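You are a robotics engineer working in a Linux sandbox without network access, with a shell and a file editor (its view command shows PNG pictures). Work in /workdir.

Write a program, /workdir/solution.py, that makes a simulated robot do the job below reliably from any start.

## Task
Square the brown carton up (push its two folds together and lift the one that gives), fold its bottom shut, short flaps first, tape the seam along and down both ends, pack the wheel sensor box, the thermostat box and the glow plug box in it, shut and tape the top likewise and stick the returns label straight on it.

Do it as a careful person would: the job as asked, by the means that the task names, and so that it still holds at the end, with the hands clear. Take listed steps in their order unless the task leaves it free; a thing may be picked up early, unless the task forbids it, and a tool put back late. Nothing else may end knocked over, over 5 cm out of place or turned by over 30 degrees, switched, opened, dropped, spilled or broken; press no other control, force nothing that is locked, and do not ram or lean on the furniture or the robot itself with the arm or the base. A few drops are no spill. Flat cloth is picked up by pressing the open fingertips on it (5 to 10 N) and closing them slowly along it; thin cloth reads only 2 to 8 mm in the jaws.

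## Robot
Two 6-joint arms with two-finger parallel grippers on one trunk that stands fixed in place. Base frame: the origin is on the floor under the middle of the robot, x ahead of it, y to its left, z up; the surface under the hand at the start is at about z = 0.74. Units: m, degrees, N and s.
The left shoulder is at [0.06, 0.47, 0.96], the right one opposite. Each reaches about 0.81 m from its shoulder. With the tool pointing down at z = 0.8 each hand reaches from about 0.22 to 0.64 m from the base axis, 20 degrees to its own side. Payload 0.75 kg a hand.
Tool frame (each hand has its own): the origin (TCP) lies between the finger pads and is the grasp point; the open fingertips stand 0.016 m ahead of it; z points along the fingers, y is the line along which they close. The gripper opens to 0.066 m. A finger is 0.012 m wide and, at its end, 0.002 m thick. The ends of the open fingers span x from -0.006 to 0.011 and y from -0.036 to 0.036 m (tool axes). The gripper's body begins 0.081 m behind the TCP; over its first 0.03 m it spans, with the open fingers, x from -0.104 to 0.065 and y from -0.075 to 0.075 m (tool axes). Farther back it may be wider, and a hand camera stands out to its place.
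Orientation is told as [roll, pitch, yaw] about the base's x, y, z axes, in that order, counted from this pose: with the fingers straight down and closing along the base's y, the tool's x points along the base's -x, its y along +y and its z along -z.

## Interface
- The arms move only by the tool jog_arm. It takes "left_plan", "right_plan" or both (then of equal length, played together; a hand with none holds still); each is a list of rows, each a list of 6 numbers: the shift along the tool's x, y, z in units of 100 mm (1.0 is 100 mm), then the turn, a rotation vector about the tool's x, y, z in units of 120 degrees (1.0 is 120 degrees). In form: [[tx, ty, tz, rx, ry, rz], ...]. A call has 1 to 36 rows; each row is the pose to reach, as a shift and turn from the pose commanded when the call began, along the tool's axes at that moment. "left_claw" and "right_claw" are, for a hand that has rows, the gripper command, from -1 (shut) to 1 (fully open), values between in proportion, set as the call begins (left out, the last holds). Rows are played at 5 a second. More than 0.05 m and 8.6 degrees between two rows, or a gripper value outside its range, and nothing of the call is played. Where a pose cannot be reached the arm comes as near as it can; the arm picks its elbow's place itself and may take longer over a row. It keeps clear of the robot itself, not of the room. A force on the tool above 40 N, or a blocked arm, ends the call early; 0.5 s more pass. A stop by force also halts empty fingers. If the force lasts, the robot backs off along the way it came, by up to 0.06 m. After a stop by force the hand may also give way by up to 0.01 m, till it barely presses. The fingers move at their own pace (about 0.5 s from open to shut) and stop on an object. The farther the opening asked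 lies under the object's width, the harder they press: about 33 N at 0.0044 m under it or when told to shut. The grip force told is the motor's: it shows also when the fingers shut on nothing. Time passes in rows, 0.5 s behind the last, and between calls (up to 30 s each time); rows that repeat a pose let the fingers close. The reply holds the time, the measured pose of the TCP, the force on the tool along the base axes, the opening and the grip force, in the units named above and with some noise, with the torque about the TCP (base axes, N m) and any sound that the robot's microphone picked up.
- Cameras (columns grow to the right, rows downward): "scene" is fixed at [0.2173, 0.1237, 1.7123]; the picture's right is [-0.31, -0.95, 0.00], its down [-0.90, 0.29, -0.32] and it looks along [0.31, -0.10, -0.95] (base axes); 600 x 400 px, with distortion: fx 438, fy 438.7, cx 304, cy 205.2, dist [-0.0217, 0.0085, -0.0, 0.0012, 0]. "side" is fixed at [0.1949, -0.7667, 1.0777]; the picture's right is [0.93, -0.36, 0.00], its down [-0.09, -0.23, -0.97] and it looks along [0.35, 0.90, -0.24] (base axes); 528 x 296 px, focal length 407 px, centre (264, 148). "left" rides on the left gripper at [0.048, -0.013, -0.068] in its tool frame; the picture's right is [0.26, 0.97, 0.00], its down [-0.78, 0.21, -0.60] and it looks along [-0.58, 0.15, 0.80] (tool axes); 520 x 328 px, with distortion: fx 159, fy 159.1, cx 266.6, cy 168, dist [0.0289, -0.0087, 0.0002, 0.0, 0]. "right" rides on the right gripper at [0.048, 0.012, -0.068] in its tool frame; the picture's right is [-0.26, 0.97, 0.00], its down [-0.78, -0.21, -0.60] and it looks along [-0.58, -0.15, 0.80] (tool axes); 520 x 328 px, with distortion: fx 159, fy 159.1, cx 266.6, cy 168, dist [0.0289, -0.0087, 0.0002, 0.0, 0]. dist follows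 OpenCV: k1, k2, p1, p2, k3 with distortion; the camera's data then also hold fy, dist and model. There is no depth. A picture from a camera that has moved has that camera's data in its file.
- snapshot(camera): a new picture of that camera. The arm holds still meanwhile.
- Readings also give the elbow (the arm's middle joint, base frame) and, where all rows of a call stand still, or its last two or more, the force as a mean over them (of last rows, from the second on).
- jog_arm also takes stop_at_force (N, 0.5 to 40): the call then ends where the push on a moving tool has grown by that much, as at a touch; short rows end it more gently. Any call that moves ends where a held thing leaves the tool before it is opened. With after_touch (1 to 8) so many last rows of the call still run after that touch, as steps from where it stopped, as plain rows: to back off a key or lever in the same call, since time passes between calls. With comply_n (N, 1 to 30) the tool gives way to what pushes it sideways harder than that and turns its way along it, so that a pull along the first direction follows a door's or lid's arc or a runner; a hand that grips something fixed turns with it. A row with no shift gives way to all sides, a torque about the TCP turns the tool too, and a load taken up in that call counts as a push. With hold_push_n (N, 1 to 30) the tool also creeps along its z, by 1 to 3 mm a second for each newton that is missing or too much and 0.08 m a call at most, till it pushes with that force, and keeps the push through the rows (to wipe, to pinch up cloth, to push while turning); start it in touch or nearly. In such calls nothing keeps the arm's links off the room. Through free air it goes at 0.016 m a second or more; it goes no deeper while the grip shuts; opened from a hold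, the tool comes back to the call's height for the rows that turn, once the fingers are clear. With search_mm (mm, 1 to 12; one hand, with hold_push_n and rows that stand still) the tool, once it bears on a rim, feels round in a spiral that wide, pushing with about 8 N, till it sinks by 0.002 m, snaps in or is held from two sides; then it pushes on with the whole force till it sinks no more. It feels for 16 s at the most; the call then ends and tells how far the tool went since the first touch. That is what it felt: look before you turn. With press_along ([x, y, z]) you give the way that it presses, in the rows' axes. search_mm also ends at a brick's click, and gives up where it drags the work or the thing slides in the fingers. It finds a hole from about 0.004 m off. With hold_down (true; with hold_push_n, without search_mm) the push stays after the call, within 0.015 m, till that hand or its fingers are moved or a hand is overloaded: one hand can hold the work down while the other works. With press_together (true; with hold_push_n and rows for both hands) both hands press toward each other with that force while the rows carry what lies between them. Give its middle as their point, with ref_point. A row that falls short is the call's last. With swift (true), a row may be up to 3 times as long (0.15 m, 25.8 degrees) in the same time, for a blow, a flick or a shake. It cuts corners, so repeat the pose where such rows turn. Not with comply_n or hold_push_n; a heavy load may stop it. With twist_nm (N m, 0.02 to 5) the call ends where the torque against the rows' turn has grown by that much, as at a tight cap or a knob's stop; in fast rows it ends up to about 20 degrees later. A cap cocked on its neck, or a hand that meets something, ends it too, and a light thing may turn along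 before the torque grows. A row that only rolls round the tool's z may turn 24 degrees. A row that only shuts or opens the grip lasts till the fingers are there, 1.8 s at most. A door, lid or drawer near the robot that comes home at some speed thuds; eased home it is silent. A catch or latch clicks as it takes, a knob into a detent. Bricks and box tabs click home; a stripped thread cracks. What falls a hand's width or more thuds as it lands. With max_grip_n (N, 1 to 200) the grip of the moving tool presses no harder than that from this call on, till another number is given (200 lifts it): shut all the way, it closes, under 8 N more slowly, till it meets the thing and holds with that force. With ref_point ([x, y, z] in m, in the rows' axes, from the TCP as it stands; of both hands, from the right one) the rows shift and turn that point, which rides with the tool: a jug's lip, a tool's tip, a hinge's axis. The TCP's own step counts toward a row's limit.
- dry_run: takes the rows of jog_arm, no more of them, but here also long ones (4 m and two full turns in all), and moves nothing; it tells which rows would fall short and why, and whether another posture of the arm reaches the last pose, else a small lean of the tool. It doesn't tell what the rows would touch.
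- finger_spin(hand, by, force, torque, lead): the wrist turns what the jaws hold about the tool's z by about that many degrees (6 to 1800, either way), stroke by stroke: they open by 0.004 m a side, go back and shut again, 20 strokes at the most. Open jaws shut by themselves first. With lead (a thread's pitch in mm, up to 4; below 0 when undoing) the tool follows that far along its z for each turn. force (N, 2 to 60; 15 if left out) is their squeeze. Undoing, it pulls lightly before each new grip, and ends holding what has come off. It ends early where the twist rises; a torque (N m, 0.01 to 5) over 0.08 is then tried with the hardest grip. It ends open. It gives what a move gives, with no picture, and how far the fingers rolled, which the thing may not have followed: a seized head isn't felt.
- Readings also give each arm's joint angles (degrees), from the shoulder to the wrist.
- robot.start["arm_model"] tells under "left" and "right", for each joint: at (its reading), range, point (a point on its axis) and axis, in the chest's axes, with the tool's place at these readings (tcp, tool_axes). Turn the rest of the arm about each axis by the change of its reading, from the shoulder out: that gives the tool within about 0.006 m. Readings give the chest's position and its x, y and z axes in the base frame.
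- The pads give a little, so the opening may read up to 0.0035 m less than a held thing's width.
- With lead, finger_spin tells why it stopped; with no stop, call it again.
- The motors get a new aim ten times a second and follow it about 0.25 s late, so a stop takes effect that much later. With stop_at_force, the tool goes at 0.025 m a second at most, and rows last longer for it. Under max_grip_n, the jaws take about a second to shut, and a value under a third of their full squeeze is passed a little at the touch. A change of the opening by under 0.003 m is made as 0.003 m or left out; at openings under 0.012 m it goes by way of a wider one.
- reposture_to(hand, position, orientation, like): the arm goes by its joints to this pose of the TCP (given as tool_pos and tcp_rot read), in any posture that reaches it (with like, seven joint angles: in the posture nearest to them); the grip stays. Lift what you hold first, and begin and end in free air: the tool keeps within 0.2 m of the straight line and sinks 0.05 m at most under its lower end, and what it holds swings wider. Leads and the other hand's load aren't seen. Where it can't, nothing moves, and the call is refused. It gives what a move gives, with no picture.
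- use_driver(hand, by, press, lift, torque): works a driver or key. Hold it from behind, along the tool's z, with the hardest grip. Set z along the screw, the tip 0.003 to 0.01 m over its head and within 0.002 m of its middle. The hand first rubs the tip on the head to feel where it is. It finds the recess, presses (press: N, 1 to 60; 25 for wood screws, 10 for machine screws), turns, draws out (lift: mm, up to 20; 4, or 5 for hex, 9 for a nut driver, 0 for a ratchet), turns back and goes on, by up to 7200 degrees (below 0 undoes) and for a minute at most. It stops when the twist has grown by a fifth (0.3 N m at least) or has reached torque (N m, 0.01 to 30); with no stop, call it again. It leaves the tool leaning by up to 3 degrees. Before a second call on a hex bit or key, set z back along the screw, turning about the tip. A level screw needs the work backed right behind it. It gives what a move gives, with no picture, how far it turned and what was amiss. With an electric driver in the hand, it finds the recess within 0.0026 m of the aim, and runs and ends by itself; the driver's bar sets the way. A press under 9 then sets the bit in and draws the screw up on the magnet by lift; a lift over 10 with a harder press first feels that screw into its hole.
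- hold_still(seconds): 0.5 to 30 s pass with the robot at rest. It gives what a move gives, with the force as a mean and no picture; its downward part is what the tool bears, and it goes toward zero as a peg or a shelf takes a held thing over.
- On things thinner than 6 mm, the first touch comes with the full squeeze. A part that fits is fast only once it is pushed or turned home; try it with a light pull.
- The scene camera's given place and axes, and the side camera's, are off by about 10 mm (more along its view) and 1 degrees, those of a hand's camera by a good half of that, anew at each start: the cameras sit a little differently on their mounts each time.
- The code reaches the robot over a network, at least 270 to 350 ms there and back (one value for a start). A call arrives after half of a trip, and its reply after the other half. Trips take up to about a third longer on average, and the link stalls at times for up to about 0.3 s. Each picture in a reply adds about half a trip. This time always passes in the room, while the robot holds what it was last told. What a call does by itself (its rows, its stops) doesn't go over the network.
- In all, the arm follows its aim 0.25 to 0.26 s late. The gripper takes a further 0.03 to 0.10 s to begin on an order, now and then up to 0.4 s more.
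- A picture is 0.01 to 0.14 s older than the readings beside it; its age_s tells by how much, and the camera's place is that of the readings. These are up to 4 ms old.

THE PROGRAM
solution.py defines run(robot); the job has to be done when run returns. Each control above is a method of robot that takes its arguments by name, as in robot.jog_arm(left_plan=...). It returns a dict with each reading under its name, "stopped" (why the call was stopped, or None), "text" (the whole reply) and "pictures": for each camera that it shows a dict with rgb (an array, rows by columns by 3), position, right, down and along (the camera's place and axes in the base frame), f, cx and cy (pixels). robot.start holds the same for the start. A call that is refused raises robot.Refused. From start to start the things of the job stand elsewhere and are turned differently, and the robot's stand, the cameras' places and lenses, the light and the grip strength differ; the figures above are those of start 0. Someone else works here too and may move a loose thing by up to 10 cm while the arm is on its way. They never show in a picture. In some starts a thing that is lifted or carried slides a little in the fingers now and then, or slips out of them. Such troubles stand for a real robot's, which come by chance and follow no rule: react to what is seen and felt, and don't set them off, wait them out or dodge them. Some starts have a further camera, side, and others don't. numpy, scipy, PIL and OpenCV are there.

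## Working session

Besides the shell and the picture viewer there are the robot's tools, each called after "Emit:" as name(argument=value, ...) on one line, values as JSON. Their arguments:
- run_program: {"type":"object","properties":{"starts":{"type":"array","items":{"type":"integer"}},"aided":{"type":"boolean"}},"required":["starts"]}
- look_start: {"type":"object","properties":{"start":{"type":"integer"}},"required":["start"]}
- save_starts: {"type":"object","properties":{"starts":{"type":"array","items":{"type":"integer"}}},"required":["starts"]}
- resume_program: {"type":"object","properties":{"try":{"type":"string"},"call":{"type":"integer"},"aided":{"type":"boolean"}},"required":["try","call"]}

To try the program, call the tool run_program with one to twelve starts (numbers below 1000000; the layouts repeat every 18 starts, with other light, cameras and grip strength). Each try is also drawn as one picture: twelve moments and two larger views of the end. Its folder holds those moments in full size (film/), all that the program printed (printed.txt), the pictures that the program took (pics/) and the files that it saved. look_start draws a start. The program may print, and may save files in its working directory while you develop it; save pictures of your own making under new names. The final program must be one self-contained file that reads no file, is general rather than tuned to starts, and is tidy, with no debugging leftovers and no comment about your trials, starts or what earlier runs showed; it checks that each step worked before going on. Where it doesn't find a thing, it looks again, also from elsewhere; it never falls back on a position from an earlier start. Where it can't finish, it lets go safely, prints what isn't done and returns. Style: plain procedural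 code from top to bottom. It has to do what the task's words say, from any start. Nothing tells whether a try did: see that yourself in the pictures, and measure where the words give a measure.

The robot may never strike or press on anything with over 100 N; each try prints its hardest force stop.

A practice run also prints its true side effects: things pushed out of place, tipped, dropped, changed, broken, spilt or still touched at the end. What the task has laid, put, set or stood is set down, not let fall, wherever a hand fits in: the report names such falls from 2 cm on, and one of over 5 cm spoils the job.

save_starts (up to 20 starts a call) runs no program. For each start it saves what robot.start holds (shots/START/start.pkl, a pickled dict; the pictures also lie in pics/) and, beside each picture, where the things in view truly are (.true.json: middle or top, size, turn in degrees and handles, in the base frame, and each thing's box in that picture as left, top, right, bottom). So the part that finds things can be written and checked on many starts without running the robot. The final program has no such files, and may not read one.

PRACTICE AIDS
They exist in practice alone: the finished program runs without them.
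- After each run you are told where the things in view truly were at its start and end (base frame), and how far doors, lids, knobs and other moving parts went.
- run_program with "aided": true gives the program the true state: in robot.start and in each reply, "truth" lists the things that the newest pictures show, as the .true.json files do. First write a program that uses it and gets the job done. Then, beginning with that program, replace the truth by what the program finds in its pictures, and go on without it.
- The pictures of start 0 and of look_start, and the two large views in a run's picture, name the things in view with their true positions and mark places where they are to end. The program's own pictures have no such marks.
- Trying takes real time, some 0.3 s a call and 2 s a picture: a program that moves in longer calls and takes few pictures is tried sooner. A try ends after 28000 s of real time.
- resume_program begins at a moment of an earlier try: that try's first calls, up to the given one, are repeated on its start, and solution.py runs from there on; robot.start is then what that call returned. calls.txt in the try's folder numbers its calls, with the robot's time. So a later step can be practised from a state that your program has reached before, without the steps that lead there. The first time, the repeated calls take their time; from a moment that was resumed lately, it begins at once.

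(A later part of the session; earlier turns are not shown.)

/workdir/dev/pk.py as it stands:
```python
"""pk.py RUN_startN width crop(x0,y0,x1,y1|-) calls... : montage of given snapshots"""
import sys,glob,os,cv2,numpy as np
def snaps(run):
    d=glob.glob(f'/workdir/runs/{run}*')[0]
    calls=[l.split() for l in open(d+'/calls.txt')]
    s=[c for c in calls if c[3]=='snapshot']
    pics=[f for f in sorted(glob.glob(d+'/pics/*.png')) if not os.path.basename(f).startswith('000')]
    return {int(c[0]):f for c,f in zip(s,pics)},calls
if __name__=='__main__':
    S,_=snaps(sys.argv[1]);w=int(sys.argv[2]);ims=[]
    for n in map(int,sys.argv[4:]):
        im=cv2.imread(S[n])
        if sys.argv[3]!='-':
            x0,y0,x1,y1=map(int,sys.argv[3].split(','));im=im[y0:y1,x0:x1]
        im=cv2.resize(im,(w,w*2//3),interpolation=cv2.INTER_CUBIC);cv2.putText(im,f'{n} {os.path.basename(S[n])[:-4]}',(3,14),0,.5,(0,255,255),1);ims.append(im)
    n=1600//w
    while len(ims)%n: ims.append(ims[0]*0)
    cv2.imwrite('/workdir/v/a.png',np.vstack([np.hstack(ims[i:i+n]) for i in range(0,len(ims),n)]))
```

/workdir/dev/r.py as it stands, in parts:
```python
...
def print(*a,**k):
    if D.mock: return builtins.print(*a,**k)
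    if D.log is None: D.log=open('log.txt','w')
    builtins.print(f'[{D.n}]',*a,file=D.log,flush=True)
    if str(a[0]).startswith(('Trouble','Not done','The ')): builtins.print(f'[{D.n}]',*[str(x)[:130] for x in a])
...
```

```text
truly, at the end (base frame, m): brown carton middle [0.508, -0.003, 0.792], turned -52.0 degrees; wheel sensor box middle [0.397, -0.097, 0.765], turned 128.0 degrees; brown carton inside top [0.44, -0.056, 0.748], turned -52.0 degrees; thermostat box middle [0.488, -0.026, 0.765], turned -53.0 degrees; glow plug box middle [0.441, -0.061, 0.761], turned -52.0 degrees; returns label middle [0.41, -0.085, 0.845], turned -141.0 degrees; label feeder middle [0.431, -0.33, 0.777], turned -90.0 degrees; brown carton back wall middle [0.376, -0.115, 0.792], turned to 92.2 degrees (shut 90.0, open 0.0); red tape gun middle [0.618, -0.422, 0.769], turned -100.0 degrees; brown carton back top flap middle [0.41, -0.088, 0.843], turned to 90.2 degrees (shut 90.0, open 0.0)
truly, parts that move: brown carton back bottom flap turns from 90 (shut) to 0 (open) degrees: 0 at the start, -0.9 to 90.3 on the way, 90 at the end; brown carton front bottom flap turns from 90 (shut) to 0 (open) degrees: 0 at the start, -0.1 to 90.3 on the way, 90 at the end; brown carton back wall turns from 90 (shut) to 0 (open) degrees: 178 at the start, 45 to 178 on the way, 92.2 at the end; brown carton left bottom flap turns from 90 (shut) to 0 (open) degrees: 0 at the start, 0 to 150.8 on the way, 89.7 at the end; brown carton left wall turns from 90 (shut) to 0 (open) degrees: 2 at the start, 2 to 135 on the way, 87.8 at the end; brown carton back top flap turns from 90 (shut) to 0 (open) degrees: 0 at the start, -3.6 to 90.3 on the way, 90.2 at the end; brown carton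 right top flap turns from 90 (shut) to 0 (open) degrees: -0 at the start, -0.2 to 146.9 on the way, 89.9 at the end; brown carton front top flap turns from 90 (shut) to 0 (open) degrees: 0 at the start, 0 to 90.3 on the way, 90.2 at the end
The carton is packed, taped and labelled.

start 541: the program ran to its end; ended at 1333 s after 485 calls; force stops 0; side effects: none; picture: runs/161_start541/film.png
truly, at the start (base frame, m): wheel sensor box middle [0.369, 0.326, 0.758], turned -115.0 degrees; brown carton inside top [0.435, 0.065, 0.828], turned -90.0 degrees; thermostat box middle [0.508, 0.246, 0.76], turned 143.0 degrees; glow plug box middle [0.58, 0.343, 0.754], turned -174.0 degrees; returns label middle [0.405, -0.33, 0.815], turned -90.0 degrees; brown carton back bottom flap middle [0.386, -0.105, 0.752], turned to 0.0 degrees (shut 90.0, open 0.0); brown carton back wall middle [0.48, -0.105, 0.752], turned to 178.0 degrees (shut 90.0, open 0.0); brown carton front bottom flap middle [0.386, 0.065, 0.742], turned to 0.0 degrees (shut 90.0, open 0.0); brown carton left bottom flap middle [0.39, 0.1, 0.749], turned to 0.0 degrees (shut 90.0, open 0.0); brown carton left wall middle [0.48, 0.1, 0.749], turned to 2.0 degrees (shut 90.0, open 0.0); brown carton back top flap middle [0.574, -0.105, 0.752], turned to 0.0 degrees (shut 90.0, open 0.0); brown carton right top flap middle [0.57, -0.14, 0.745], turned to -0.0 degrees (shut 90.0, open 0.0); brown carton front top flap middle [0.574, 0.065, 0.742], turned to 0.0 degrees (shut 90.0, open 0.0); brown carton left top flap middle [0.57, 0.1, 0.749], turned to 0.0 degrees (shut 90.0, open 0.0); label feeder middle [0.431, -0.33, 0.777], turned -90.0 degrees
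truly, at the end (base frame, m): brown carton middle [0.502, 0.008, 0.792], turned -52.0 degrees; wheel sensor box middle [0.392, -0.087, 0.765], turned 128.0 degrees; brown carton inside top [0.434, -0.046, 0.748], turned -52.0 degrees; thermostat box middle [0.482, -0.014, 0.765], turned 128.0 degrees; glow plug box middle [0.437, -0.052, 0.761], turned 129.0 degrees; returns label middle [0.402, -0.078, 0.845], turned -143.0 degrees; label feeder middle [0.431, -0.33, 0.777], turned -90.0 degrees; brown carton back wall middle [0.37, -0.105, 0.792], turned to 92.2 degrees (shut 90.0, open 0.0); red tape gun middle [0.623, -0.416, 0.769], turned -97.0 degrees; brown carton back top flap middle [0.404, -0.078, 0.843], turned to 90.2 degrees (shut 90.0, open 0.0)
truly, parts that move: brown carton back bottom flap turns from 90 (shut) to 0 (open) degrees: 0 at the start, 0 to 90.3 on the way, 90 at the end; brown carton back wall turns from 90 (shut) to 0 (open) degrees: 178 at the start, 47.1 to 178 on the way, 92.2 at the end; brown carton front bottom flap turns from 90 (shut) to 0 (open) degrees: 0 at the start, 0 to 90.3 on the way, 90 at the end; brown carton left bottom flap turns from 90 (shut) to 0 (open) degrees: 0 at the start, -1.3 to 145.3 on the way, 89.7 at the end; brown carton left wall turns from 90 (shut) to 0 (open) degrees: 2 at the start, 2 to 132.9 on the way, 87.8 at the end; brown carton back top flap turns from 90 (shut) to 0 (open) degrees: 0 at the start, -2.7 to 90.3 on the way, 90.2 at the end; brown carton right top flap turns from 90 (shut) to 0 (open) degrees: -0 at the start, -0.6 to 146.9 on the way, 89.9 at the end; brown carton front top flap turns from 90 (shut) to 0 (open) degrees: 0 at the start, -0.8 to 90.3 on the way, 90.2 at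 the end
The carton is packed, taped and labelled.

start 542: the program ran to its end; ended at 1402 s after 536 calls; force stops 0; side effects: none; picture: runs/161_start542/film.png
truly, at the start (base frame, m): wheel sensor box middle [0.355, 0.306, 0.758], turned 128.0 degrees; brown carton inside top [0.435, 0.065, 0.828], turned -90.0 degrees; thermostat box middle [0.467, 0.246, 0.76], turned 22.0 degrees; glow plug box middle [0.65, 0.334, 0.754], turned 60.0 degrees; returns label middle [0.405, -0.33, 0.815], turned -90.0 degrees; brown carton back bottom flap middle [0.386, -0.105, 0.752], turned to 0.0 degrees (shut 90.0, open 0.0); brown carton left bottom flap middle [0.39, 0.1, 0.749], turned to 0.0 degrees (shut 90.0, open 0.0); brown carton front bottom flap middle [0.386, 0.065, 0.742], turned to 0.0 degrees (shut 90.0, open 0.0); brown carton back wall middle [0.48, -0.105, 0.752], turned to 178.0 degrees (shut 90.0, open 0.0); brown carton left wall middle [0.48, 0.1, 0.749], turned to 2.0 degrees (shut 90.0, open 0.0); brown carton left top flap middle [0.57, 0.1, 0.749], turned to 0.0 degrees (shut 90.0, open 0.0); brown carton back top flap middle [0.574, -0.105, 0.752], turned to 0.0 degrees (shut 90.0, open 0.0); label feeder middle [0.431, -0.33, 0.777], turned -90.0 degrees; brown carton right top flap middle [0.57, -0.14, 0.745], turned to -0.0 degrees (shut 90.0, open 0.0); brown carton front top flap middle [0.574, 0.065, 0.742], turned to 0.0 degrees (shut 90.0, open 0.0)
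truly, at the end (base frame, m): brown carton middle [0.502, 0.002, 0.792], turned -50.0 degrees; wheel sensor box middle [0.395, -0.091, 0.765], turned 128.0 degrees; brown carton inside top [0.435, -0.053, 0.748], turned -50.0 degrees; thermostat box middle [0.48, -0.025, 0.765], turned -49.0 degrees; glow plug box middle [0.439, -0.063, 0.761], turned -51.0 degrees; returns label middle [0.404, -0.086, 0.845], turned -143.0 degrees; label feeder middle [0.431, -0.33, 0.777], turned -90.0 degrees; brown carton back wall middle [0.372, -0.113, 0.792], turned to 92.1 degrees (shut 90.0, open 0.0); brown carton back top flap middle [0.405, -0.086, 0.843], turned to 90.2 degrees (shut 90.0, open 0.0)
truly, parts that move: brown carton back bottom flap turns from 90 (shut) to 0 (open) degrees: 0 at the start, -1.2 to 90.3 on the way, 90 at the end; brown carton left bottom flap turns from 90 (shut) to 0 (open) degrees: 0 at the start, -1.1 to 146.5 on the way, 89.7 at the end; brown carton front bottom flap turns from 90 (shut) to 0 (open) degrees: 0 at the start, -1.4 to 90.3 on the way, 90 at the end; brown carton back wall turns from 90 (shut) to 0 (open) degrees: 178 at the start, 45.6 to 178 on the way, 92.1 at the end; brown carton left wall turns from 90 (shut) to 0 (open) degrees: 2 at the start, 2 to 134.4 on the way, 87.9 at the end; brown carton left top flap turns from 90 (shut) to 0 (open) degrees: 0 at the start, -0.7 to 147.8 on the way, 89.9 at the end; brown carton back top flap turns from 90 (shut) to 0 (open) degrees: 0 at the start, -3.4 to 90.3 on the way, 90.2 at the end; brown carton right top flap turns from 90 (shut) to 0 (open) degrees: -0 at the start, -0.5 to 146.7 on the way, 89.9 at the end
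The carton is packed, taped and labelled.

start 543: the program ran to its end; ended at 1256 s after 476 calls; force stops 0; side effects: none; picture: runs/161_start543/film.png
truly, at the start (base frame, m): brown carton middle [0.342, 0.123, 0.742], turned -70.0 degrees; wheel sensor box middle [0.54, 0.288, 0.758], turned -61.0 degrees; brown carton inside top [0.3, 0.108, 0.828], turned -70.0 degrees; thermostat box middle [0.281, 0.35, 0.76], turned -110.0 degrees; glow plug box middle [0.497, 0.391, 0.754], turned 172.0 degrees; returns label middle [0.278, -0.364, 0.815], turned -80.0 degrees; brown carton back bottom flap middle [0.311, -0.069, 0.752], turned to 0.0 degrees (shut 90.0, open 0.0); brown carton back wall middle [0.399, -0.037, 0.752], turned to 178.0 degrees (shut 90.0, open 0.0); brown carton right bottom flap middle [0.326, -0.1, 0.745], turned to -0.0 degrees (shut 90.0, open 0.0); brown carton front bottom flap middle [0.254, 0.091, 0.742], turned to 0.0 degrees (shut 90.0, open 0.0); brown carton left bottom flap middle [0.246, 0.126, 0.749], turned to 0.0 degrees (shut 90.0, open 0.0); brown carton right wall middle [0.411, -0.07, 0.745], turned to 2.0 degrees (shut 90.0, open 0.0); brown carton left wall middle [0.331, 0.156, 0.749], turned to 2.0 degrees (shut 90.0, open 0.0); brown carton left top flap middle [0.415, 0.186, 0.749], turned to 0.0 degrees (shut 90.0, open 0.0); brown carton back top flap middle [0.488, -0.006, 0.752], turned to 0.0 degrees (shut 90.0, open 0.0); brown carton right top flap middle [0.496, -0.04, 0.745], turned to -0.0 degrees (shut 90.0, open 0.0)
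truly, at the end (base frame, m): brown carton middle [0.512, -0.008, 0.792], turned -53.0 degrees; wheel sensor box middle [0.395, -0.095, 0.765], turned -52.0 degrees; brown carton inside top [0.443, -0.061, 0.748], turned -53.0 degrees; thermostat box middle [0.487, -0.025, 0.765], turned 128.0 degrees; glow plug box middle [0.439, -0.06, 0.761], turned 127.0 degrees; returns label middle [0.411, -0.088, 0.845], turned -142.0 degrees; label feeder middle [0.304, -0.359, 0.777], turned -80.0 degrees; red tape gun middle [0.58, -0.445, 0.769], turned -99.0 degrees; brown carton back wall middle [0.375, -0.116, 0.792], turned to 91.2 degrees (shut 90.0, open 0.0); brown carton back top flap middle [0.41, -0.09, 0.843], turned to 90.2 degrees (shut 90.0, open 0.0)
truly, parts that move: brown carton back bottom flap turns from 90 (shut) to 0 (open) degrees: 0 at the start, 0 to 90.3 on the way, 90 at the end; brown carton back wall turns from 90 (shut) to 0 (open) degrees: 178 at the start, 45 to 178 on the way, 91.2 at the end; brown carton right bottom flap turns from 90 (shut) to 0 (open) degrees: -0 at the start, -0.9 to 146.7 on the way, 89.7 at the end; brown carton front bottom flap turns from 90 (shut) to 0 (open) degrees: 0 at the start, -0.2 to 90.3 on the way, 90 at the end; brown carton left bottom flap turns from 90 (shut) to 0 (open) degrees: 0 at the start, -1.4 to 152.1 on the way, 89.7 at the end; brown carton right wall turns from 90 (shut) to 0 (open) degrees: 2 at the start, 2 to 135 on the way, 88.8 at the end; brown carton left wall turns from 90 (shut) to 0 (open) degrees: 2 at the start, 2 to 135 on the way, 88.8 at the end; brown carton left top flap turns from 90 (shut) to 0 (open) degrees: 0 at the start, -0.8 to 140.1 on the way, 89.9 at the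 end
The carton is packed, taped and labelled.

start 544: the program ran to its end; ended at 1288 s after 475 calls; force stops 0; side effects: none; picture: runs/161_start544/film.png
truly, at the start (base frame, m): brown carton middle [0.48, 0.065, 0.742], turned -90.0 degrees; wheel sensor box middle [0.359, 0.312, 0.758], turned -42.0 degrees; brown carton inside top [0.435, 0.065, 0.828], turned -90.0 degrees; thermostat box middle [0.645, 0.322, 0.76], turned -175.0 degrees; glow plug box middle [0.538, 0.305, 0.754], turned 118.0 degrees; returns label middle [0.405, -0.33, 0.815], turned -90.0 degrees; brown carton back bottom flap middle [0.386, -0.105, 0.752], turned to 0.0 degrees (shut 90.0, open 0.0); brown carton left bottom flap middle [0.39, 0.1, 0.749], turned to 0.0 degrees (shut 90.0, open 0.0); brown carton left wall middle [0.48, 0.1, 0.749], turned to 2.0 degrees (shut 90.0, open 0.0); brown carton back wall middle [0.48, -0.105, 0.752], turned to 178.0 degrees (shut 90.0, open 0.0); brown carton front bottom flap middle [0.386, 0.065, 0.742], turned to 0.0 degrees (shut 90.0, open 0.0); brown carton left top flap middle [0.57, 0.1, 0.749], turned to 0.0 degrees (shut 90.0, open 0.0); brown carton front top flap middle [0.574, 0.065, 0.742], turned to 0.0 degrees (shut 90.0, open 0.0); brown carton back top flap middle [0.574, -0.105, 0.752], turned to 0.0 degrees (shut 90.0, open 0.0); brown carton right top flap middle [0.57, -0.14, 0.745], turned to -0.0 degrees (shut 90.0, open 0.0); label feeder middle [0.431, -0.33, 0.777], turned -90.0 degrees
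truly, at the end (base frame, m): brown carton middle [0.501, 0.008, 0.792], turned -51.0 degrees; wheel sensor box middle [0.392, -0.082, 0.765], turned -50.0 degrees; brown carton inside top [0.433, -0.046, 0.748], turned -51.0 degrees; thermostat box middle [0.478, -0.016, 0.765], turned 129.0 degrees; glow plug box middle [0.433, -0.05, 0.761], turned 129.0 degrees; returns label middle [0.402, -0.076, 0.845], turned -140.0 degrees; label feeder middle [0.431, -0.33, 0.777], turned -90.0 degrees; brown carton back wall middle [0.369, -0.105, 0.792], turned to 91.9 degrees (shut 90.0, open 0.0); red tape gun middle [0.623, -0.402, 0.769], turned -98.0 degrees
truly, parts that move: brown carton back bottom flap turns from 90 (shut) to 0 (open) degrees: 0 at the start, -0.8 to 90.3 on the way, 90 at the end; brown carton left bottom flap turns from 90 (shut) to 0 (open) degrees: 0 at the start, -0.5 to 153.8 on the way, 89.7 at the end; brown carton left wall turns from 90 (shut) to 0 (open) degrees: 2 at the start, 2 to 135 on the way, 88.1 at the end; brown carton back wall turns from 90 (shut) to 0 (open) degrees: 178 at the start, 45 to 178 on the way, 91.9 at the end; brown carton front bottom flap turns from 90 (shut) to 0 (open) degrees: 0 at the start, -0.5 to 90.3 on the way, 90 at the end; brown carton left top flap turns from 90 (shut) to 0 (open) degrees: 0 at the start, -1 to 143.1 on the way, 90 at the end; brown carton front top flap turns from 90 (shut) to 0 (open) degrees: 0 at the start, 0 to 90.3 on the way, 90.2 at the end; brown carton back top flap turns from 90 (shut) to 0 (open) degrees: 0 at the start, -3.7 to 90.3 on the way, 90.2 at the end
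The carton is packed, taped and labelled.

start 545: the program ran to its end; ended at 1405 s after 511 calls; force stops 0; side effects: none; picture: runs/161_start545/film.png
truly, at the start (base frame, m): wheel sensor box middle [0.377, 0.348, 0.758], turned -92.0 degrees; brown carton inside top [0.435, 0.065, 0.828], turned -90.0 degrees; thermostat box middle [0.494, 0.237, 0.76], turned -141.0 degrees; glow plug box middle [0.607, 0.357, 0.754], turned -140.0 degrees; returns label middle [0.405, -0.33, 0.815], turned -90.0 degrees; brown carton back bottom flap middle [0.386, -0.105, 0.752], turned to 0.0 degrees (shut 90.0, open 0.0); brown carton right bottom flap middle [0.39, -0.14, 0.745], turned to -0.0 degrees (shut 90.0, open 0.0); brown carton back wall middle [0.48, -0.105, 0.752], turned to 178.0 degrees (shut 90.0, open 0.0); brown carton front bottom flap middle [0.386, 0.065, 0.742], turned to 0.0 degrees (shut 90.0, open 0.0); brown carton left bottom flap middle [0.39, 0.1, 0.749], turned to 0.0 degrees (shut 90.0, open 0.0); brown carton left wall middle [0.48, 0.1, 0.749], turned to 2.0 degrees (shut 90.0, open 0.0); brown carton back top flap middle [0.574, -0.105, 0.752], turned to 0.0 degrees (shut 90.0, open 0.0); label feeder middle [0.431, -0.33, 0.777], turned -90.0 degrees; brown carton front top flap middle [0.574, 0.065, 0.742], turned to 0.0 degrees (shut 90.0, open 0.0); brown carton left top flap middle [0.57, 0.1, 0.749], turned to 0.0 degrees (shut 90.0, open 0.0)
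truly, at the end (base frame, m): wheel sensor box middle [0.378, -0.089, 0.765], turned -52.0 degrees; brown carton inside top [0.422, -0.055, 0.748], turned -51.0 degrees; thermostat box middle [0.462, -0.02, 0.765], turned 130.0 degrees; glow plug box middle [0.423, -0.06, 0.761], turned 129.0 degrees; returns label middle [0.389, -0.087, 0.845], turned -142.0 degrees; label feeder middle [0.431, -0.33, 0.777], turned -90.0 degrees; brown carton back wall middle [0.358, -0.113, 0.792], turned to 91.4 degrees (shut 90.0, open 0.0); brown carton back top flap middle [0.391, -0.086, 0.843], turned to 90.2 degrees (shut 90.0, open 0.0)
truly, parts that move: brown carton back bottom flap turns from 90 (shut) to 0 (open) degrees: 0 at the start, 0 to 90.3 on the way, 90 at the end; brown carton right bottom flap turns from 90 (shut) to 0 (open) degrees: -0 at the start, -2 to 146.3 on the way, 89.7 at the end; brown carton back wall turns from 90 (shut) to 0 (open) degrees: 178 at the start, 45.9 to 178 on the way, 91.4 at the end; brown carton front bottom flap turns from 90 (shut) to 0 (open) degrees: 0 at the start, 0 to 90.3 on the way, 90 at the end; brown carton left bottom flap turns from 90 (shut) to 0 (open) degrees: 0 at the start, -1.4 to 153.3 on the way, 89.7 at the end; brown carton left wall turns from 90 (shut) to 0 (open) degrees: 2 at the start, 2 to 134.1 on the way, 88.6 at the end; brown carton back top flap turns from 90 (shut) to 0 (open) degrees: 0 at the start, -2.6 to 90.3 on the way, 90.2 at the end; brown carton front top flap turns from 90 (shut) to 0 (open) degrees: 0 at the start, -1.2 to 90.3 on the way, 90.2 at the end
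The carton is packed, taped and labelled.
```

```bash
cd /workdir && cmp solution.py dev/solution_161.py && echo "solution.py = 161"
awk '{printf "%s:%s:%s ", $1,$2,substr($4,1,3)}' runs/161_start537/calls.txt | tr ' ' '\n' | tail -100 | tr '\n' ' '; python3 - <<'E'
import sys,os
sys.path.insert(0,'/workdir/dev')
from pk import snaps
S,_=snaps('161_start537')
print();print([(n,os.path.basename(S[n])[4:6]) for n in sorted(S)[-36:]])
E
```

```text
solution.py = 161
493:1393.5:sna 494:1398.3:jog 495:1402.3:jog 496:1404.0:jog 497:1406.9:jog 498:1407.3:sna 499:1408.0:sna 500:1408.5:sna 501:1414.6:jog 502:1420.0:jog 503:1420.3:sna 504:1423.2:sna 505:1424.4:sna 506:1427.6:jog 507:1428.2:sna 508:1431.3:jog 509:1433.0:jog 510:1437.3:jog 511:1437.7:sna 512:1438.3:sna 513:1442.7:hol 514:1447.0:jog 515:1447.4:sna 516:1450.2:sna 517:1451.5:sna 518:1454.8:jog 519:1456.9:jog 520:1457.3:sna 521:1460.4:jog 522:1462.2:jog 523:1466.4:jog 524:1466.8:sna 525:1467.4:sna 526:1471.7:hol 527:1476.0:jog 528:1476.5:sna 529:1479.0:sna 530:1480.4:sna 531:1483.2:jog 532:1485.3:jog 533:1485.7:sna 534:1488.8:jog 535:1490.5:jog 536:1494.8:jog 537:1495.3:sna 538:1495.9:sna 539:1500.2:hol 540:1504.7:jog 541:1505.1:sna 542:1507.7:sna 543:1509.0:sna 544:1512.2:jog 545:1514.3:jog 546:1514.7:sna 547:1517.7:jog 548:1519.5:jog 549:1523.8:jog 550:1524.2:sna 551:1524.8:sna 552:1529.1:hol 553:1533.5:jog 554:1533.9:sna 555:1536.5:sna 556:1537.8:sna 557:1540.9:jog 558:1543.0:jog 559:1543.4:sna 560:1546.5:jog 561:1548.6:jog 562:1552.9:jog 563:1553.3:sna 564:1553.9:sna 565:1558.3:hol 566:1562.7:jog 567:1563.1:sna 568:1565.8:sna 569:1567.1:sna 570:1569.9:jog 571:1572.0:jog 572:1572.5:sna 573:1575.7:jog 574:1577.4:jog 575:1581.7:jog 576:1582.1:sna 577:1582.7:sna 578:1587.1:hol 579:1591.4:jog 580:1591.8:sna 581:1594.5:sna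 582:1595.8:sna 583:1598.7:jog 584:1600.8:jog 585:1601.1:sna 586:1604.2:jog 587:1605.9:jog 588:1610.3:jog 589:1610.7:sna 590:1611.3:sna 591:1615.7:hol 592:1620.1:jog 
[(515, 'sc'), (516, 'sc'), (517, 'sc'), (520, 'ri'), (524, 'sc'), (525, 'ri'), (528, 'sc'), (529, 'sc'), (530, 'sc'), (533, 'ri'), (537, 'sc'), (538, 'ri'), (541, 'sc'), (542, 'sc'), (543, 'sc'), (546, 'ri'), (550, 'sc'), (551, 'ri'), (554, 'sc'), (555, 'sc'), (556, 'sc'), (559, 'ri'), (563, 'sc'), (564, 'ri'), (567, 'sc'), (568, 'sc'), (569, 'sc'), (572, 'ri'), (576, 'sc'), (577, 'ri'), (580, 'sc'), (581, 'sc'), (582, 'sc'), (585, 'ri'), (589, 'sc'), (590, 'ri')]
```

View /workdir/runs/161_start537/film.png

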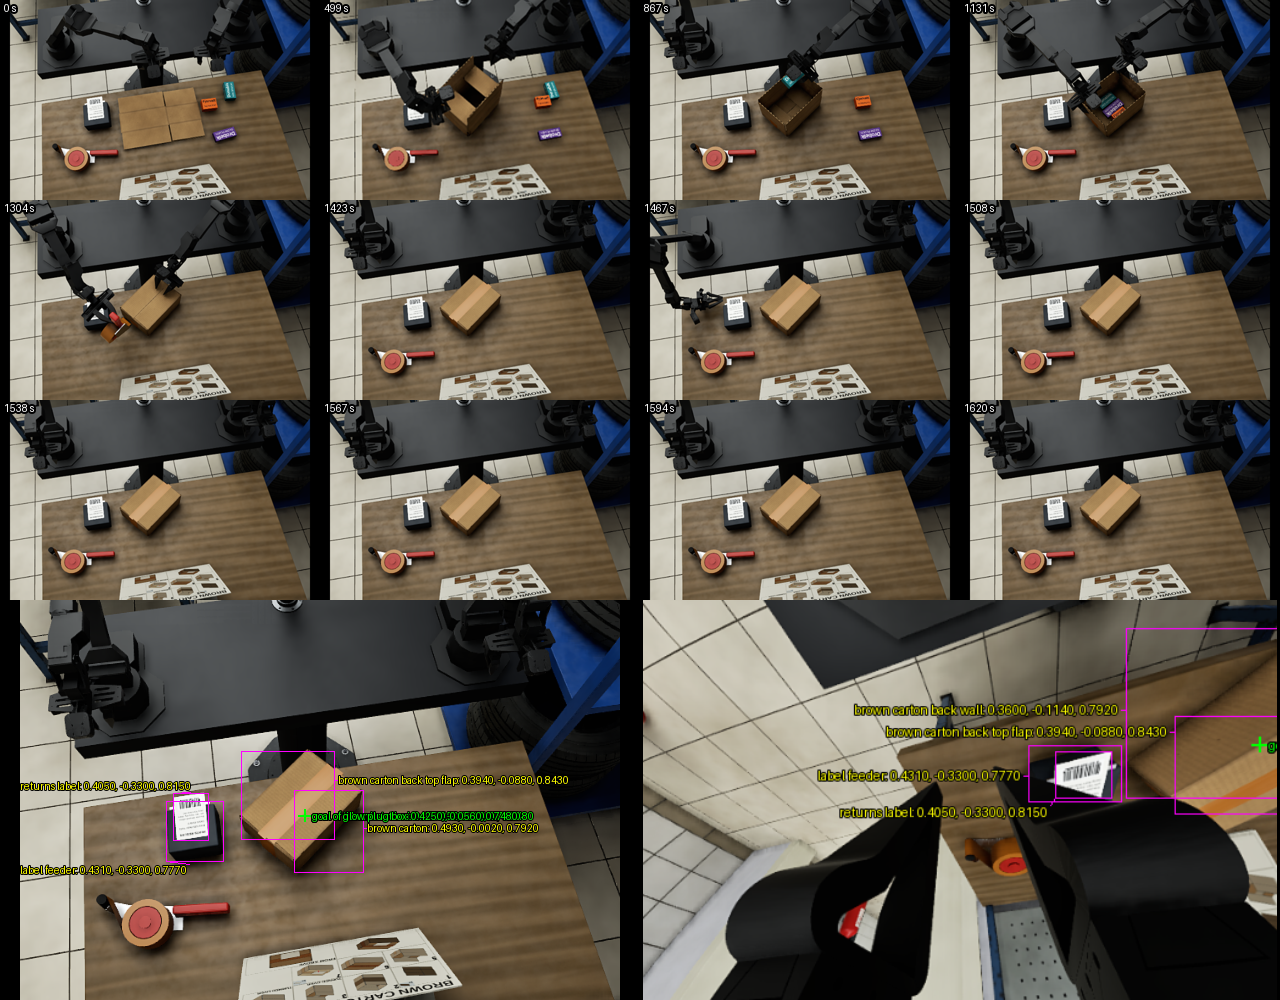

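```bash
cd /workdir && python3 - <<'E'
import sys,os,cv2,numpy as np
sys.path.insert(0,'/workdir/dev')
from pk import snaps
S,_=snaps('161_start537')
first=min(S)
def crop(n):
    im=cv2.imread(S[n])[170:280,110:275];im=cv2.resize(im,(520,328),interpolation=cv2.INTER_CUBIC);cv2.putText(im,str(n),(3,14),0,.5,(0,0,255),1);return im
def full(n):
    im=cv2.resize(cv2.imread(S[n]),(520,328));cv2.putText(im,str(n),(3,14),0,.5,(0,0,255),1);return im
cv2.imwrite('v/a.png',np.vstack([np.hstack([crop(first),crop(504),crop(511)]),np.hstack([full(507),full(512),full(525)])]))
print(S[504],S[512]);print(open(S[512][:-4]+'.json').read()[:900] if os.path.exists(S[512][:-4]+'.json') else 'nojson')
E
ls runs/161_start537 runs/161_start537/pics | head -20
```

```text
/workdir/runs/161_start537/pics/535_scene.png /workdir/runs/161_start537/pics/543_right.png
{"position": [0.305, -0.4607, 0.854], "right": [0.2826, 0.1862, 0.9411], "down": [0.7998, -0.5874, -0.1239], "along": [0.5297, 0.7876, -0.3148], "f": 159.0, "cx": 266.6, "cy": 168.0, "fy": 159.1, "dist": [0.0289, -0.0087, 0.0002, 0.0, 0], "model": "radial", "age_s": 0.033}
runs/161_start537:
calls.txt
film
film.png
pics
printed.txt
solution.py

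runs/161_start537/pics:
000_left.json
000_left.png
000_right.json
000_right.png
000_scene.json
000_scene.png
000_side.json
000_side.png
004_scene.json
004_scene.png
007_left.json
```

View /workdir/v/a.png

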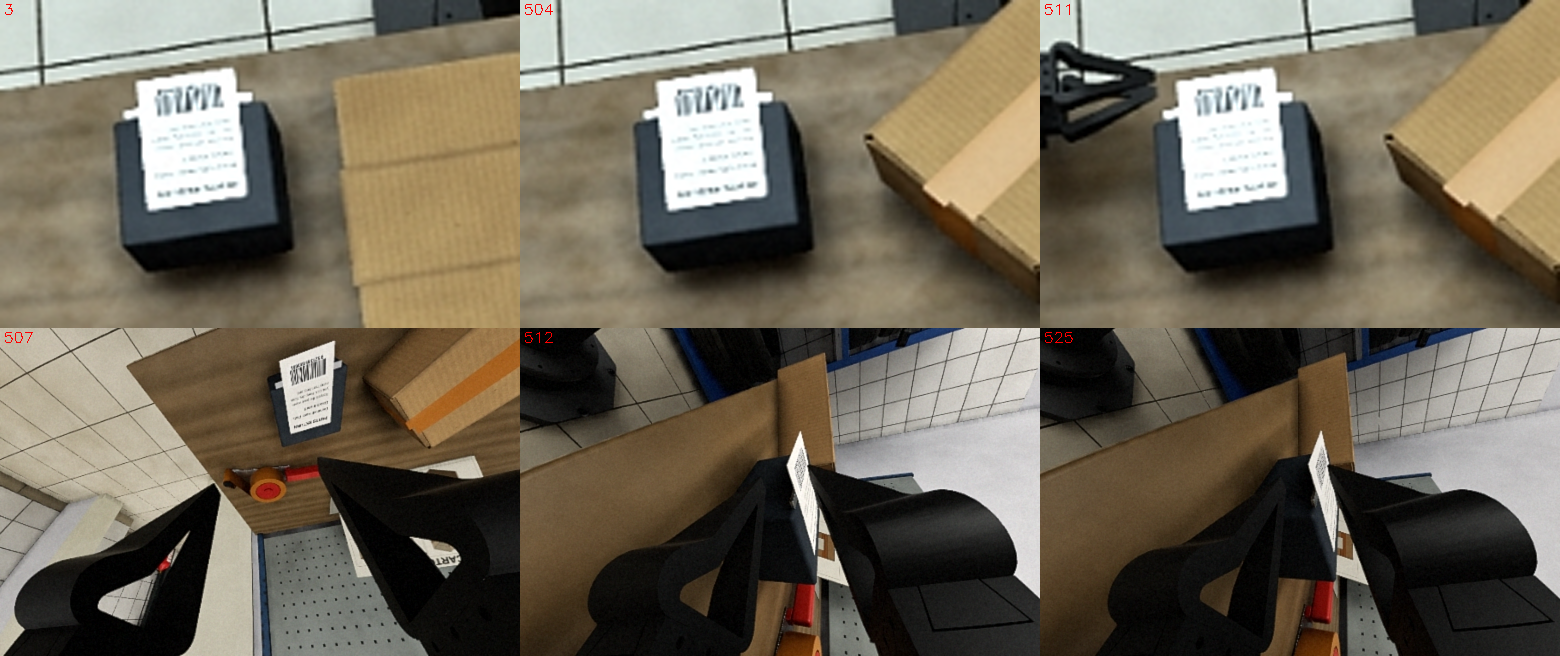

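```bash
cd /workdir && wc -l src/*.py && cat src/3_sight.py
```

```text
   92 src/0_geometry.py
   96 src/1_things.py
  423 src/2_arm.py
  234 src/3_sight.py
  175 src/4_find.py
  260 src/5_carton.py
  292 src/6_seal.py
  325 src/7_pack.py
   98 src/8_job.py
 1995 total
# ---------------------------------------------------------------- seeing
# Things are found by laying the outlines of their blocks on the edges in the pictures.

# Lowest and highest hue, saturation and brightness, once a camera's colour cast is taken out.
COLOURS = {"brown": ((22, 0.28, 0.08), (48, 1, 2)), "orange": ((13, 0.64, 0.07), (40, 1, 2)),
           "red": ((-15, 0.2, 0.12), (11, 1, 2)), "teal": ((160, 0.3, 0.05), (205, 1, 2)),
           "purple": ((245, 0.25, 0.1), (290, 1, 2)), "white": ((-60, 0, 0.55), (300, 0.2, 2)),
           "slate": ((170, 0.05, 0), (260, 0.7, 0.45)),
           "dark": ((-60, 0, 0), (300, 1, 0.12)), "grey": ((-60, 0, 0), (300, 0.25, 0.55))}
BROWN = vec(1.25, 1, 0.66)
scene_fix = np.zeros(6)
tints = {camera: [BROWN] for camera in ("scene", *SIDE)}


def without_cast(view, rgb):
    """A picture with its colours scaled so that what the camera has seen of the bench has the usual brown."""
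    spots = np.array(list(product(np.linspace(0.33, 0.62, 10), np.linspace(-0.5, 0.5, 33), [BENCH])))
    colours = sample(rgb * (1 - arms_in(view))[..., None], project(view, spots))
    tints[view.camera] += [colour / colour[1] for colour in colours if colour[1] > 0.15]
    return rgb * np.float32(BROWN / np.median(tints[view.camera], axis=0))


def snapshot(camera, shrink=1):
    """A new picture with all that is needed to measure in it. Shrinking sharpens what is too near to be in focus."""
    picture = call("snapshot", camera=camera)["pictures"][camera]
    rgb = cv2.resize(np.float32(picture["rgb"]) / 255, None, fx=1 / shrink, fy=1 / shrink, interpolation=cv2.INTER_AREA)
    mount = vec(*picture["position"]), np.c_[picture["right"], picture["down"], picture["along"]]
    view = SimpleNamespace(
        camera=camera, mount=compose(inverse(read_pose(camera)), mount) if camera in SIDE else mount,
        focal=vec(picture["f"], picture.get("fy", picture["f"])) / shrink,
        centre=(vec(picture["cx"], picture["cy"]) + 0.5) / shrink - 0.5,
        lens=picture.get("dist", [0] * 4)[:4], joints={hand: read_joints(hand) for hand in SIDE}, shape=rgb.shape[:2])
    rgb = without_cast(view, cv2.GaussianBlur(rgb, (0, 0), 0.6))
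    hsv = cv2.cvtColor(rgb, cv2.COLOR_RGB2HSV)
    hsv[..., 0] = (hsv[..., 0] + 60) % 360 - 60
    view.lab = cv2.cvtColor(rgb.clip(0, 1), cv2.COLOR_RGB2LAB) * np.float32([1, 1.5, 1.5])
    view.shows = {name: np.float32(cv2.inRange(hsv, *limits) > 0) for name, limits in COLOURS.items()}
    for lettered in ("teal", "purple"):
        solid = cv2.morphologyEx(view.shows[lettered], cv2.MORPH_OPEN, np.ones((3, 3)))
        view.shows[lettered] = np.maximum(view.shows[lettered], cv2.morphologyEx(solid, cv2.MORPH_CLOSE, np.ones((13, 13))))
    arms = arms_in(view) * np.maximum(view.shows["dark"], view.shows["grey"])
    view.free = 1 - cv2.dilate(cv2.erode(arms, np.ones((3, 3))), np.ones((1 + 8 // shrink,) * 2), borderValue=1)
    return view


def eye(view):
    """The pose of the camera that took a view."""
    if view.camera not in SIDE:
        return compose(view.mount, (scene_fix[:3] / 1000, spin(scene_fix[3:])))
    fix = arm[view.camera].fix
    return compose(tool(view.camera, view.joints[view.camera] + fix[:6]),
                   (view.mount[0] + fix[6:9] / 1000, spin(fix[9:]) @ view.mount[1]))


def project(view, points):
    position, axes = eye(view)
    local = (points - position) @ axes
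    x, y = np.moveaxis(local[..., :2] / np.maximum(local[..., 2:], 1e-3), -1, 0)
    (k1, k2, p1, p2), r2 = view.lens, np.minimum(x * x + y * y, 4.5)
    gain = 1 + r2 * (k1 + r2 * k2) + 2 * np.clip(p1 * y + p2 * x, -0.1, 0.1)
    return np.stack([x * gain + p2 * r2, y * gain + p1 * r2], axis=-1) * view.focal + view.centre


def sample(image, pixels):
    """An image's values at a list or a table of pixels; 0 outside it."""
    values = np.zeros(pixels.shape[:-1] + image.shape[2:], np.float32)
    if len(pixels):
        values.flat = cv2.remap(image, np.float32(pixels).reshape(len(pixels), -1, 2), None, cv2.INTER_LINEAR)
    return values


def arms_in(view):
    """A mask of where the arms may show."""
    position, axes = eye(view)
    rows, columns = view.shape
    grid = (np.dstack(np.meshgrid(np.arange(2, columns, 4), np.arange(2, rows, 4))) - view.centre) / view.focal
    rays = unit(np.dstack([grid, np.ones(grid.shape[:2])])) @ axes.T
    mask = np.zeros(grid.shape[:2], np.float32)
    for hand, q in view.joints.items():
        middles, radii = balls(hand, (q + arm[hand].fix[:6])[None])
        away = middles[0] - position
        along = np.maximum(rays @ away.T, 0)
        spans = norm(away, axis=1)
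        mask[(spans**2 - along**2 < np.minimum(radii + 0.015, spans * 0.7)**2 * (spans > radii)).any(axis=2)] = 1
    return cv2.resize(mask, (columns, rows), interpolation=cv2.INTER_NEAREST)


@cache
def edge_spots(half, sides, spacing):
    """Spots along the edges of a block: place, direction and the two faces that meet there."""
    angles = np.arange(sides) * 360 / sides
    faces = spin(Z, angles) @ X / half
    corners = spin(Z, angles - 180 / sides) @ X * half / cos(180 / sides)
    spots = []
    for k in range(sides):
        up = Z * half[2]
        edges = [(corners[k - 1] + s * up, corners[k] + s * up, s * Z / half[2]) for s in (1, -1)]
        for a, b, face in edges + [(corners[k] - up, corners[k] + up, faces[k])]:
            count = round(norm(b - a) / spacing)
            spots += [(a + (b - a) * (i + 0.5) / count, unit(b - a), faces[k - 1], face) for i in range(count)]
    return np.array(spots)


def ray_enters(position, rays, block):
    """At what multiple of their length some rays enter a block; infinite where they miss it."""
    start, steps = (position - block.middle) @ block.axes, rays @ block.axes + 1e-12
    enter = ((-np.sign(steps) * block.half - start) / steps).max(axis=1)
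    leave = ((np.sign(steps) * block.half - start) / steps).min(axis=1)
    return np.where((enter < leave) & (leave > 0), enter, np.inf)


def outline(view, name):
    """The spots where the outline of a thing should show, with the way out of it in the picture."""
    position, parts, found = eye(view)[0], blocks(name, view.joints), []
    for index, block in enumerate(parts):
        spots = edge_spots(tuple(block.half), block.sides, 0.008 if norm(position - block.middle) > 0.1 else 0.002)
        facing = spots[:, 2:] @ ((position - block.middle) @ block.axes) > 1
        spots = spots[(facing[:, 0] != facing[:, 1]) & bool(block.colour)]
        found.append((np.full(len(spots), index), spots[:, 0] / block.half, *(spots.swapaxes(0, 1)[:2] @ block.axes.T)))
    part, local, out, along = map(np.concatenate, zip(*found))
    points = np.array([block.middle for block in parts])[part] + out
    rays = points - position
    aside = unit(np.cross(rays, along))
    aside *= np.sign((aside * out).sum(axis=1, keepdims=True)) * norm(rays, axis=1, keepdims=True) / view.focal[0]
    keep = rays @ eye(view)[1][:, 2] > 0.02
    for index, block in enumerate(parts):
        parallel = np.array([abs(other.axes[:, 2] @ block.axes[:, 2]) > 0.95 for other in parts])[part]
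        behind = (ray_enters(position, rays + aside, block) - 1) * norm(rays, axis=1)
        keep &= (part == index) | (behind > 0.05 * parallel * (name == "carton"))
    for block in blocks_around(name, view.joints):
        keep &= ray_enters(position, rays, block) > 0.995
    pixels = project(view, points)
    normals = unit((project(view, points + along * 1e-4) - pixels)[:, ::-1] * [1, -1] + 1e-12)
    normals *= np.sign((normals * (project(view, points + aside) - pixels)).sum(axis=1, keepdims=True))
    return SimpleNamespace(part=part[keep], local=local[keep], points=points[keep], pixels=pixels[keep],
                           normals=normals[keep], colours=np.array([block.colour for block in parts])[part[keep]])


def contrast(view, pixels, normals, colour):
    """How sharply a patch of a colour ends at some pixels, going along the normals."""
    across, along = (norm(sample(view.lab, pixels + step) - sample(view.lab, pixels - step), axis=-1)
                     for step in (normals * 0.7, normals[..., ::-1] * [0.7, -0.7]))
    inside, outside = (sample(view.shows[colour], pixels + normals * reach) for reach in (-1.5, 2))
    return np.maximum(across - along, 0) * inside * (1 - 0.9 * outside * (colour != "brown")) * sample(view.free, pixels)


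def belief(strength):
    return strength**2 / (strength**2 + 6)


def match(view, name, window):
    """The outline's spots that the arms leave free, each with the edge found within some pixels of it."""
    spots = outline(view, name)
    free = sample(view.free, spots.pixels) > 0.5
    spots = SimpleNamespace(**{key: values[free] for key, values in vars(spots).items()})
    offsets = np.arange(-window, window + 0.1, 0.25 if window < 5 else 1)
    pixels = spots.pixels[:, None] + spots.normals[:, None] * offsets[:, None]
    strength = np.zeros(pixels.shape[:2])
    for colour in set(spots.colours):
        own = spots.colours == colour
        strength[own] = contrast(view, pixels[own], spots.normals[own, None], colour)
    merit = belief(strength) * (strength >= maximum_filter(strength, (1, 7))) * np.exp(-(offsets / window)**2 / 2)
    spots.edges, spots.belief = pixels[np.arange(len(pixels)), merit.argmax(axis=1)], merit.max(axis=1)
    return spots


def agreement(views, name):
    """The share of a thing's outline that lies on edges. Card in deep shade counts for little, and so does a mere glimpse."""
    found, sought = 0, 6
    for view in views:
        spots = match(view, name, 2)
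        weights = np.where((spots.colours == "brown") & (sample(view.lab, spots.pixels)[:, 0] < 12), 0.15, 1)
        found, sought = found + weights @ spots.belief, sought + weights.sum()
    return found / sought


def fit(views, names, unknowns, windows):
    """Adjust unknowns, pairs of an array and how far off it may be, till the outlines lie on the edges."""
    slots = [(values, i, spreads[i]) for values, spreads in unknowns for i in np.flatnonzero(spreads)]
    gone = np.zeros(len(slots))

    def misses():
        parts = [Block(*map(np.array, zip(*blocks(name, views[0].joints)))) for name in names]
        found = []
        for view, matches in zip(views, marks):
            points = [block.middle[m.part] + np.einsum("nij,nj->ni", block.axes[m.part], m.local * block.half[m.part])
                      for block, m in zip(parts, matches)]
            found.append(project(view, np.concatenate(points)))
        return ((np.concatenate(found) - edges) * normals).sum(axis=1)

    for window in windows:
        marks = [[match(view, name, window) for name in names] for view in views]
        edges, normals, beliefs = map(np.concatenate, zip(*[(m.edges, m.normals, m.belief) for row in marks for m in row]))
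        now, slopes, step = misses(), [], np.zeros(len(slots))
        for values, i, spread in slots:
            values[i] += spread / 100
            slopes.append((misses() - now) * 100)
            values[i] -= spread / 100
        slopes = np.array(slopes)
        for _ in range(12):
            weighted = slopes * 0.3 * beliefs / (1 + ((now + step @ slopes) / (window / 3))**2) / (window / 2)**2
            step = -np.linalg.solve(weighted @ slopes.T + np.eye(len(slots)), weighted @ now + gone)
        gone += step
        for (values, i, spread), part in zip(slots, step):
            values[i] += spread * part


def search(view, name, reach):
    """The three states, within a reach in x, y and yaw, in which a thing's outline best suits a view."""
    state = things[name].state
    guess = state.copy()
    size = max(norm(block.middle) + norm(block.half) for block in things[name].shape(state))
    xs, ys, yaws = (np.linspace(-limit, limit, 1 + 2 * int(limit / step + 0.5))
                    for limit, step in zip(reach, (0.007, 0.007, min(0.5 / size, 10))))
    shifts = np.stack(np.meshgrid(xs, ys, 0, indexing="ij"), axis=-1)[:, :, 0]
    grid = np.dstack(np.meshgrid(np.arange(view.shape[1]), np.arange(view.shape[0])))

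    @cache
    def edge_map(colour, sector):
        edges = belief(contrast(view, grid, vec(cos(sector * 20), sin(sector * 20)), colour)) + 0.3 * (1 - view.free)
        return cv2.GaussianBlur(maximum_filter(cv2.blur(np.float32(edges), (2, 2)), 3), (0, 0), 1) - np.float32(0.3)

    scores = np.zeros((len(yaws), len(xs), len(ys)))
    for score, yaw in zip(scores, yaws):
        state[YAW] = guess[YAW] + yaw
        spots, first = outline(view, name), blocks(name)[0]
        likely = sample(cv2.blur(view.shows[first.colour], (15, 15)) + 1 - view.free, project(view, first.middle + shifts)) > 0.1
        chosen = slice(None, None, 1 + len(spots.points) // 120)
        for point, normal, colour in zip(spots.points[chosen], spots.normals[chosen], spots.colours[chosen]):
            values = sample(edge_map(colour, round(heading(normal) / 20) % 18), project(view, point + shifts[likely]))
            score[likely] += values / len(spots.points[chosen])
    state[:] = guess
    peaks = np.argsort(-scores * (scores >= maximum_filter(scores, 5)), axis=None)[:3]
    return [guess + np.r_[shifts[i, j], 0, 0, yaws[k], 0 * guess[6:]] for k, i, j in zip(*np.unravel_index(peaks, scores.shape))]
```

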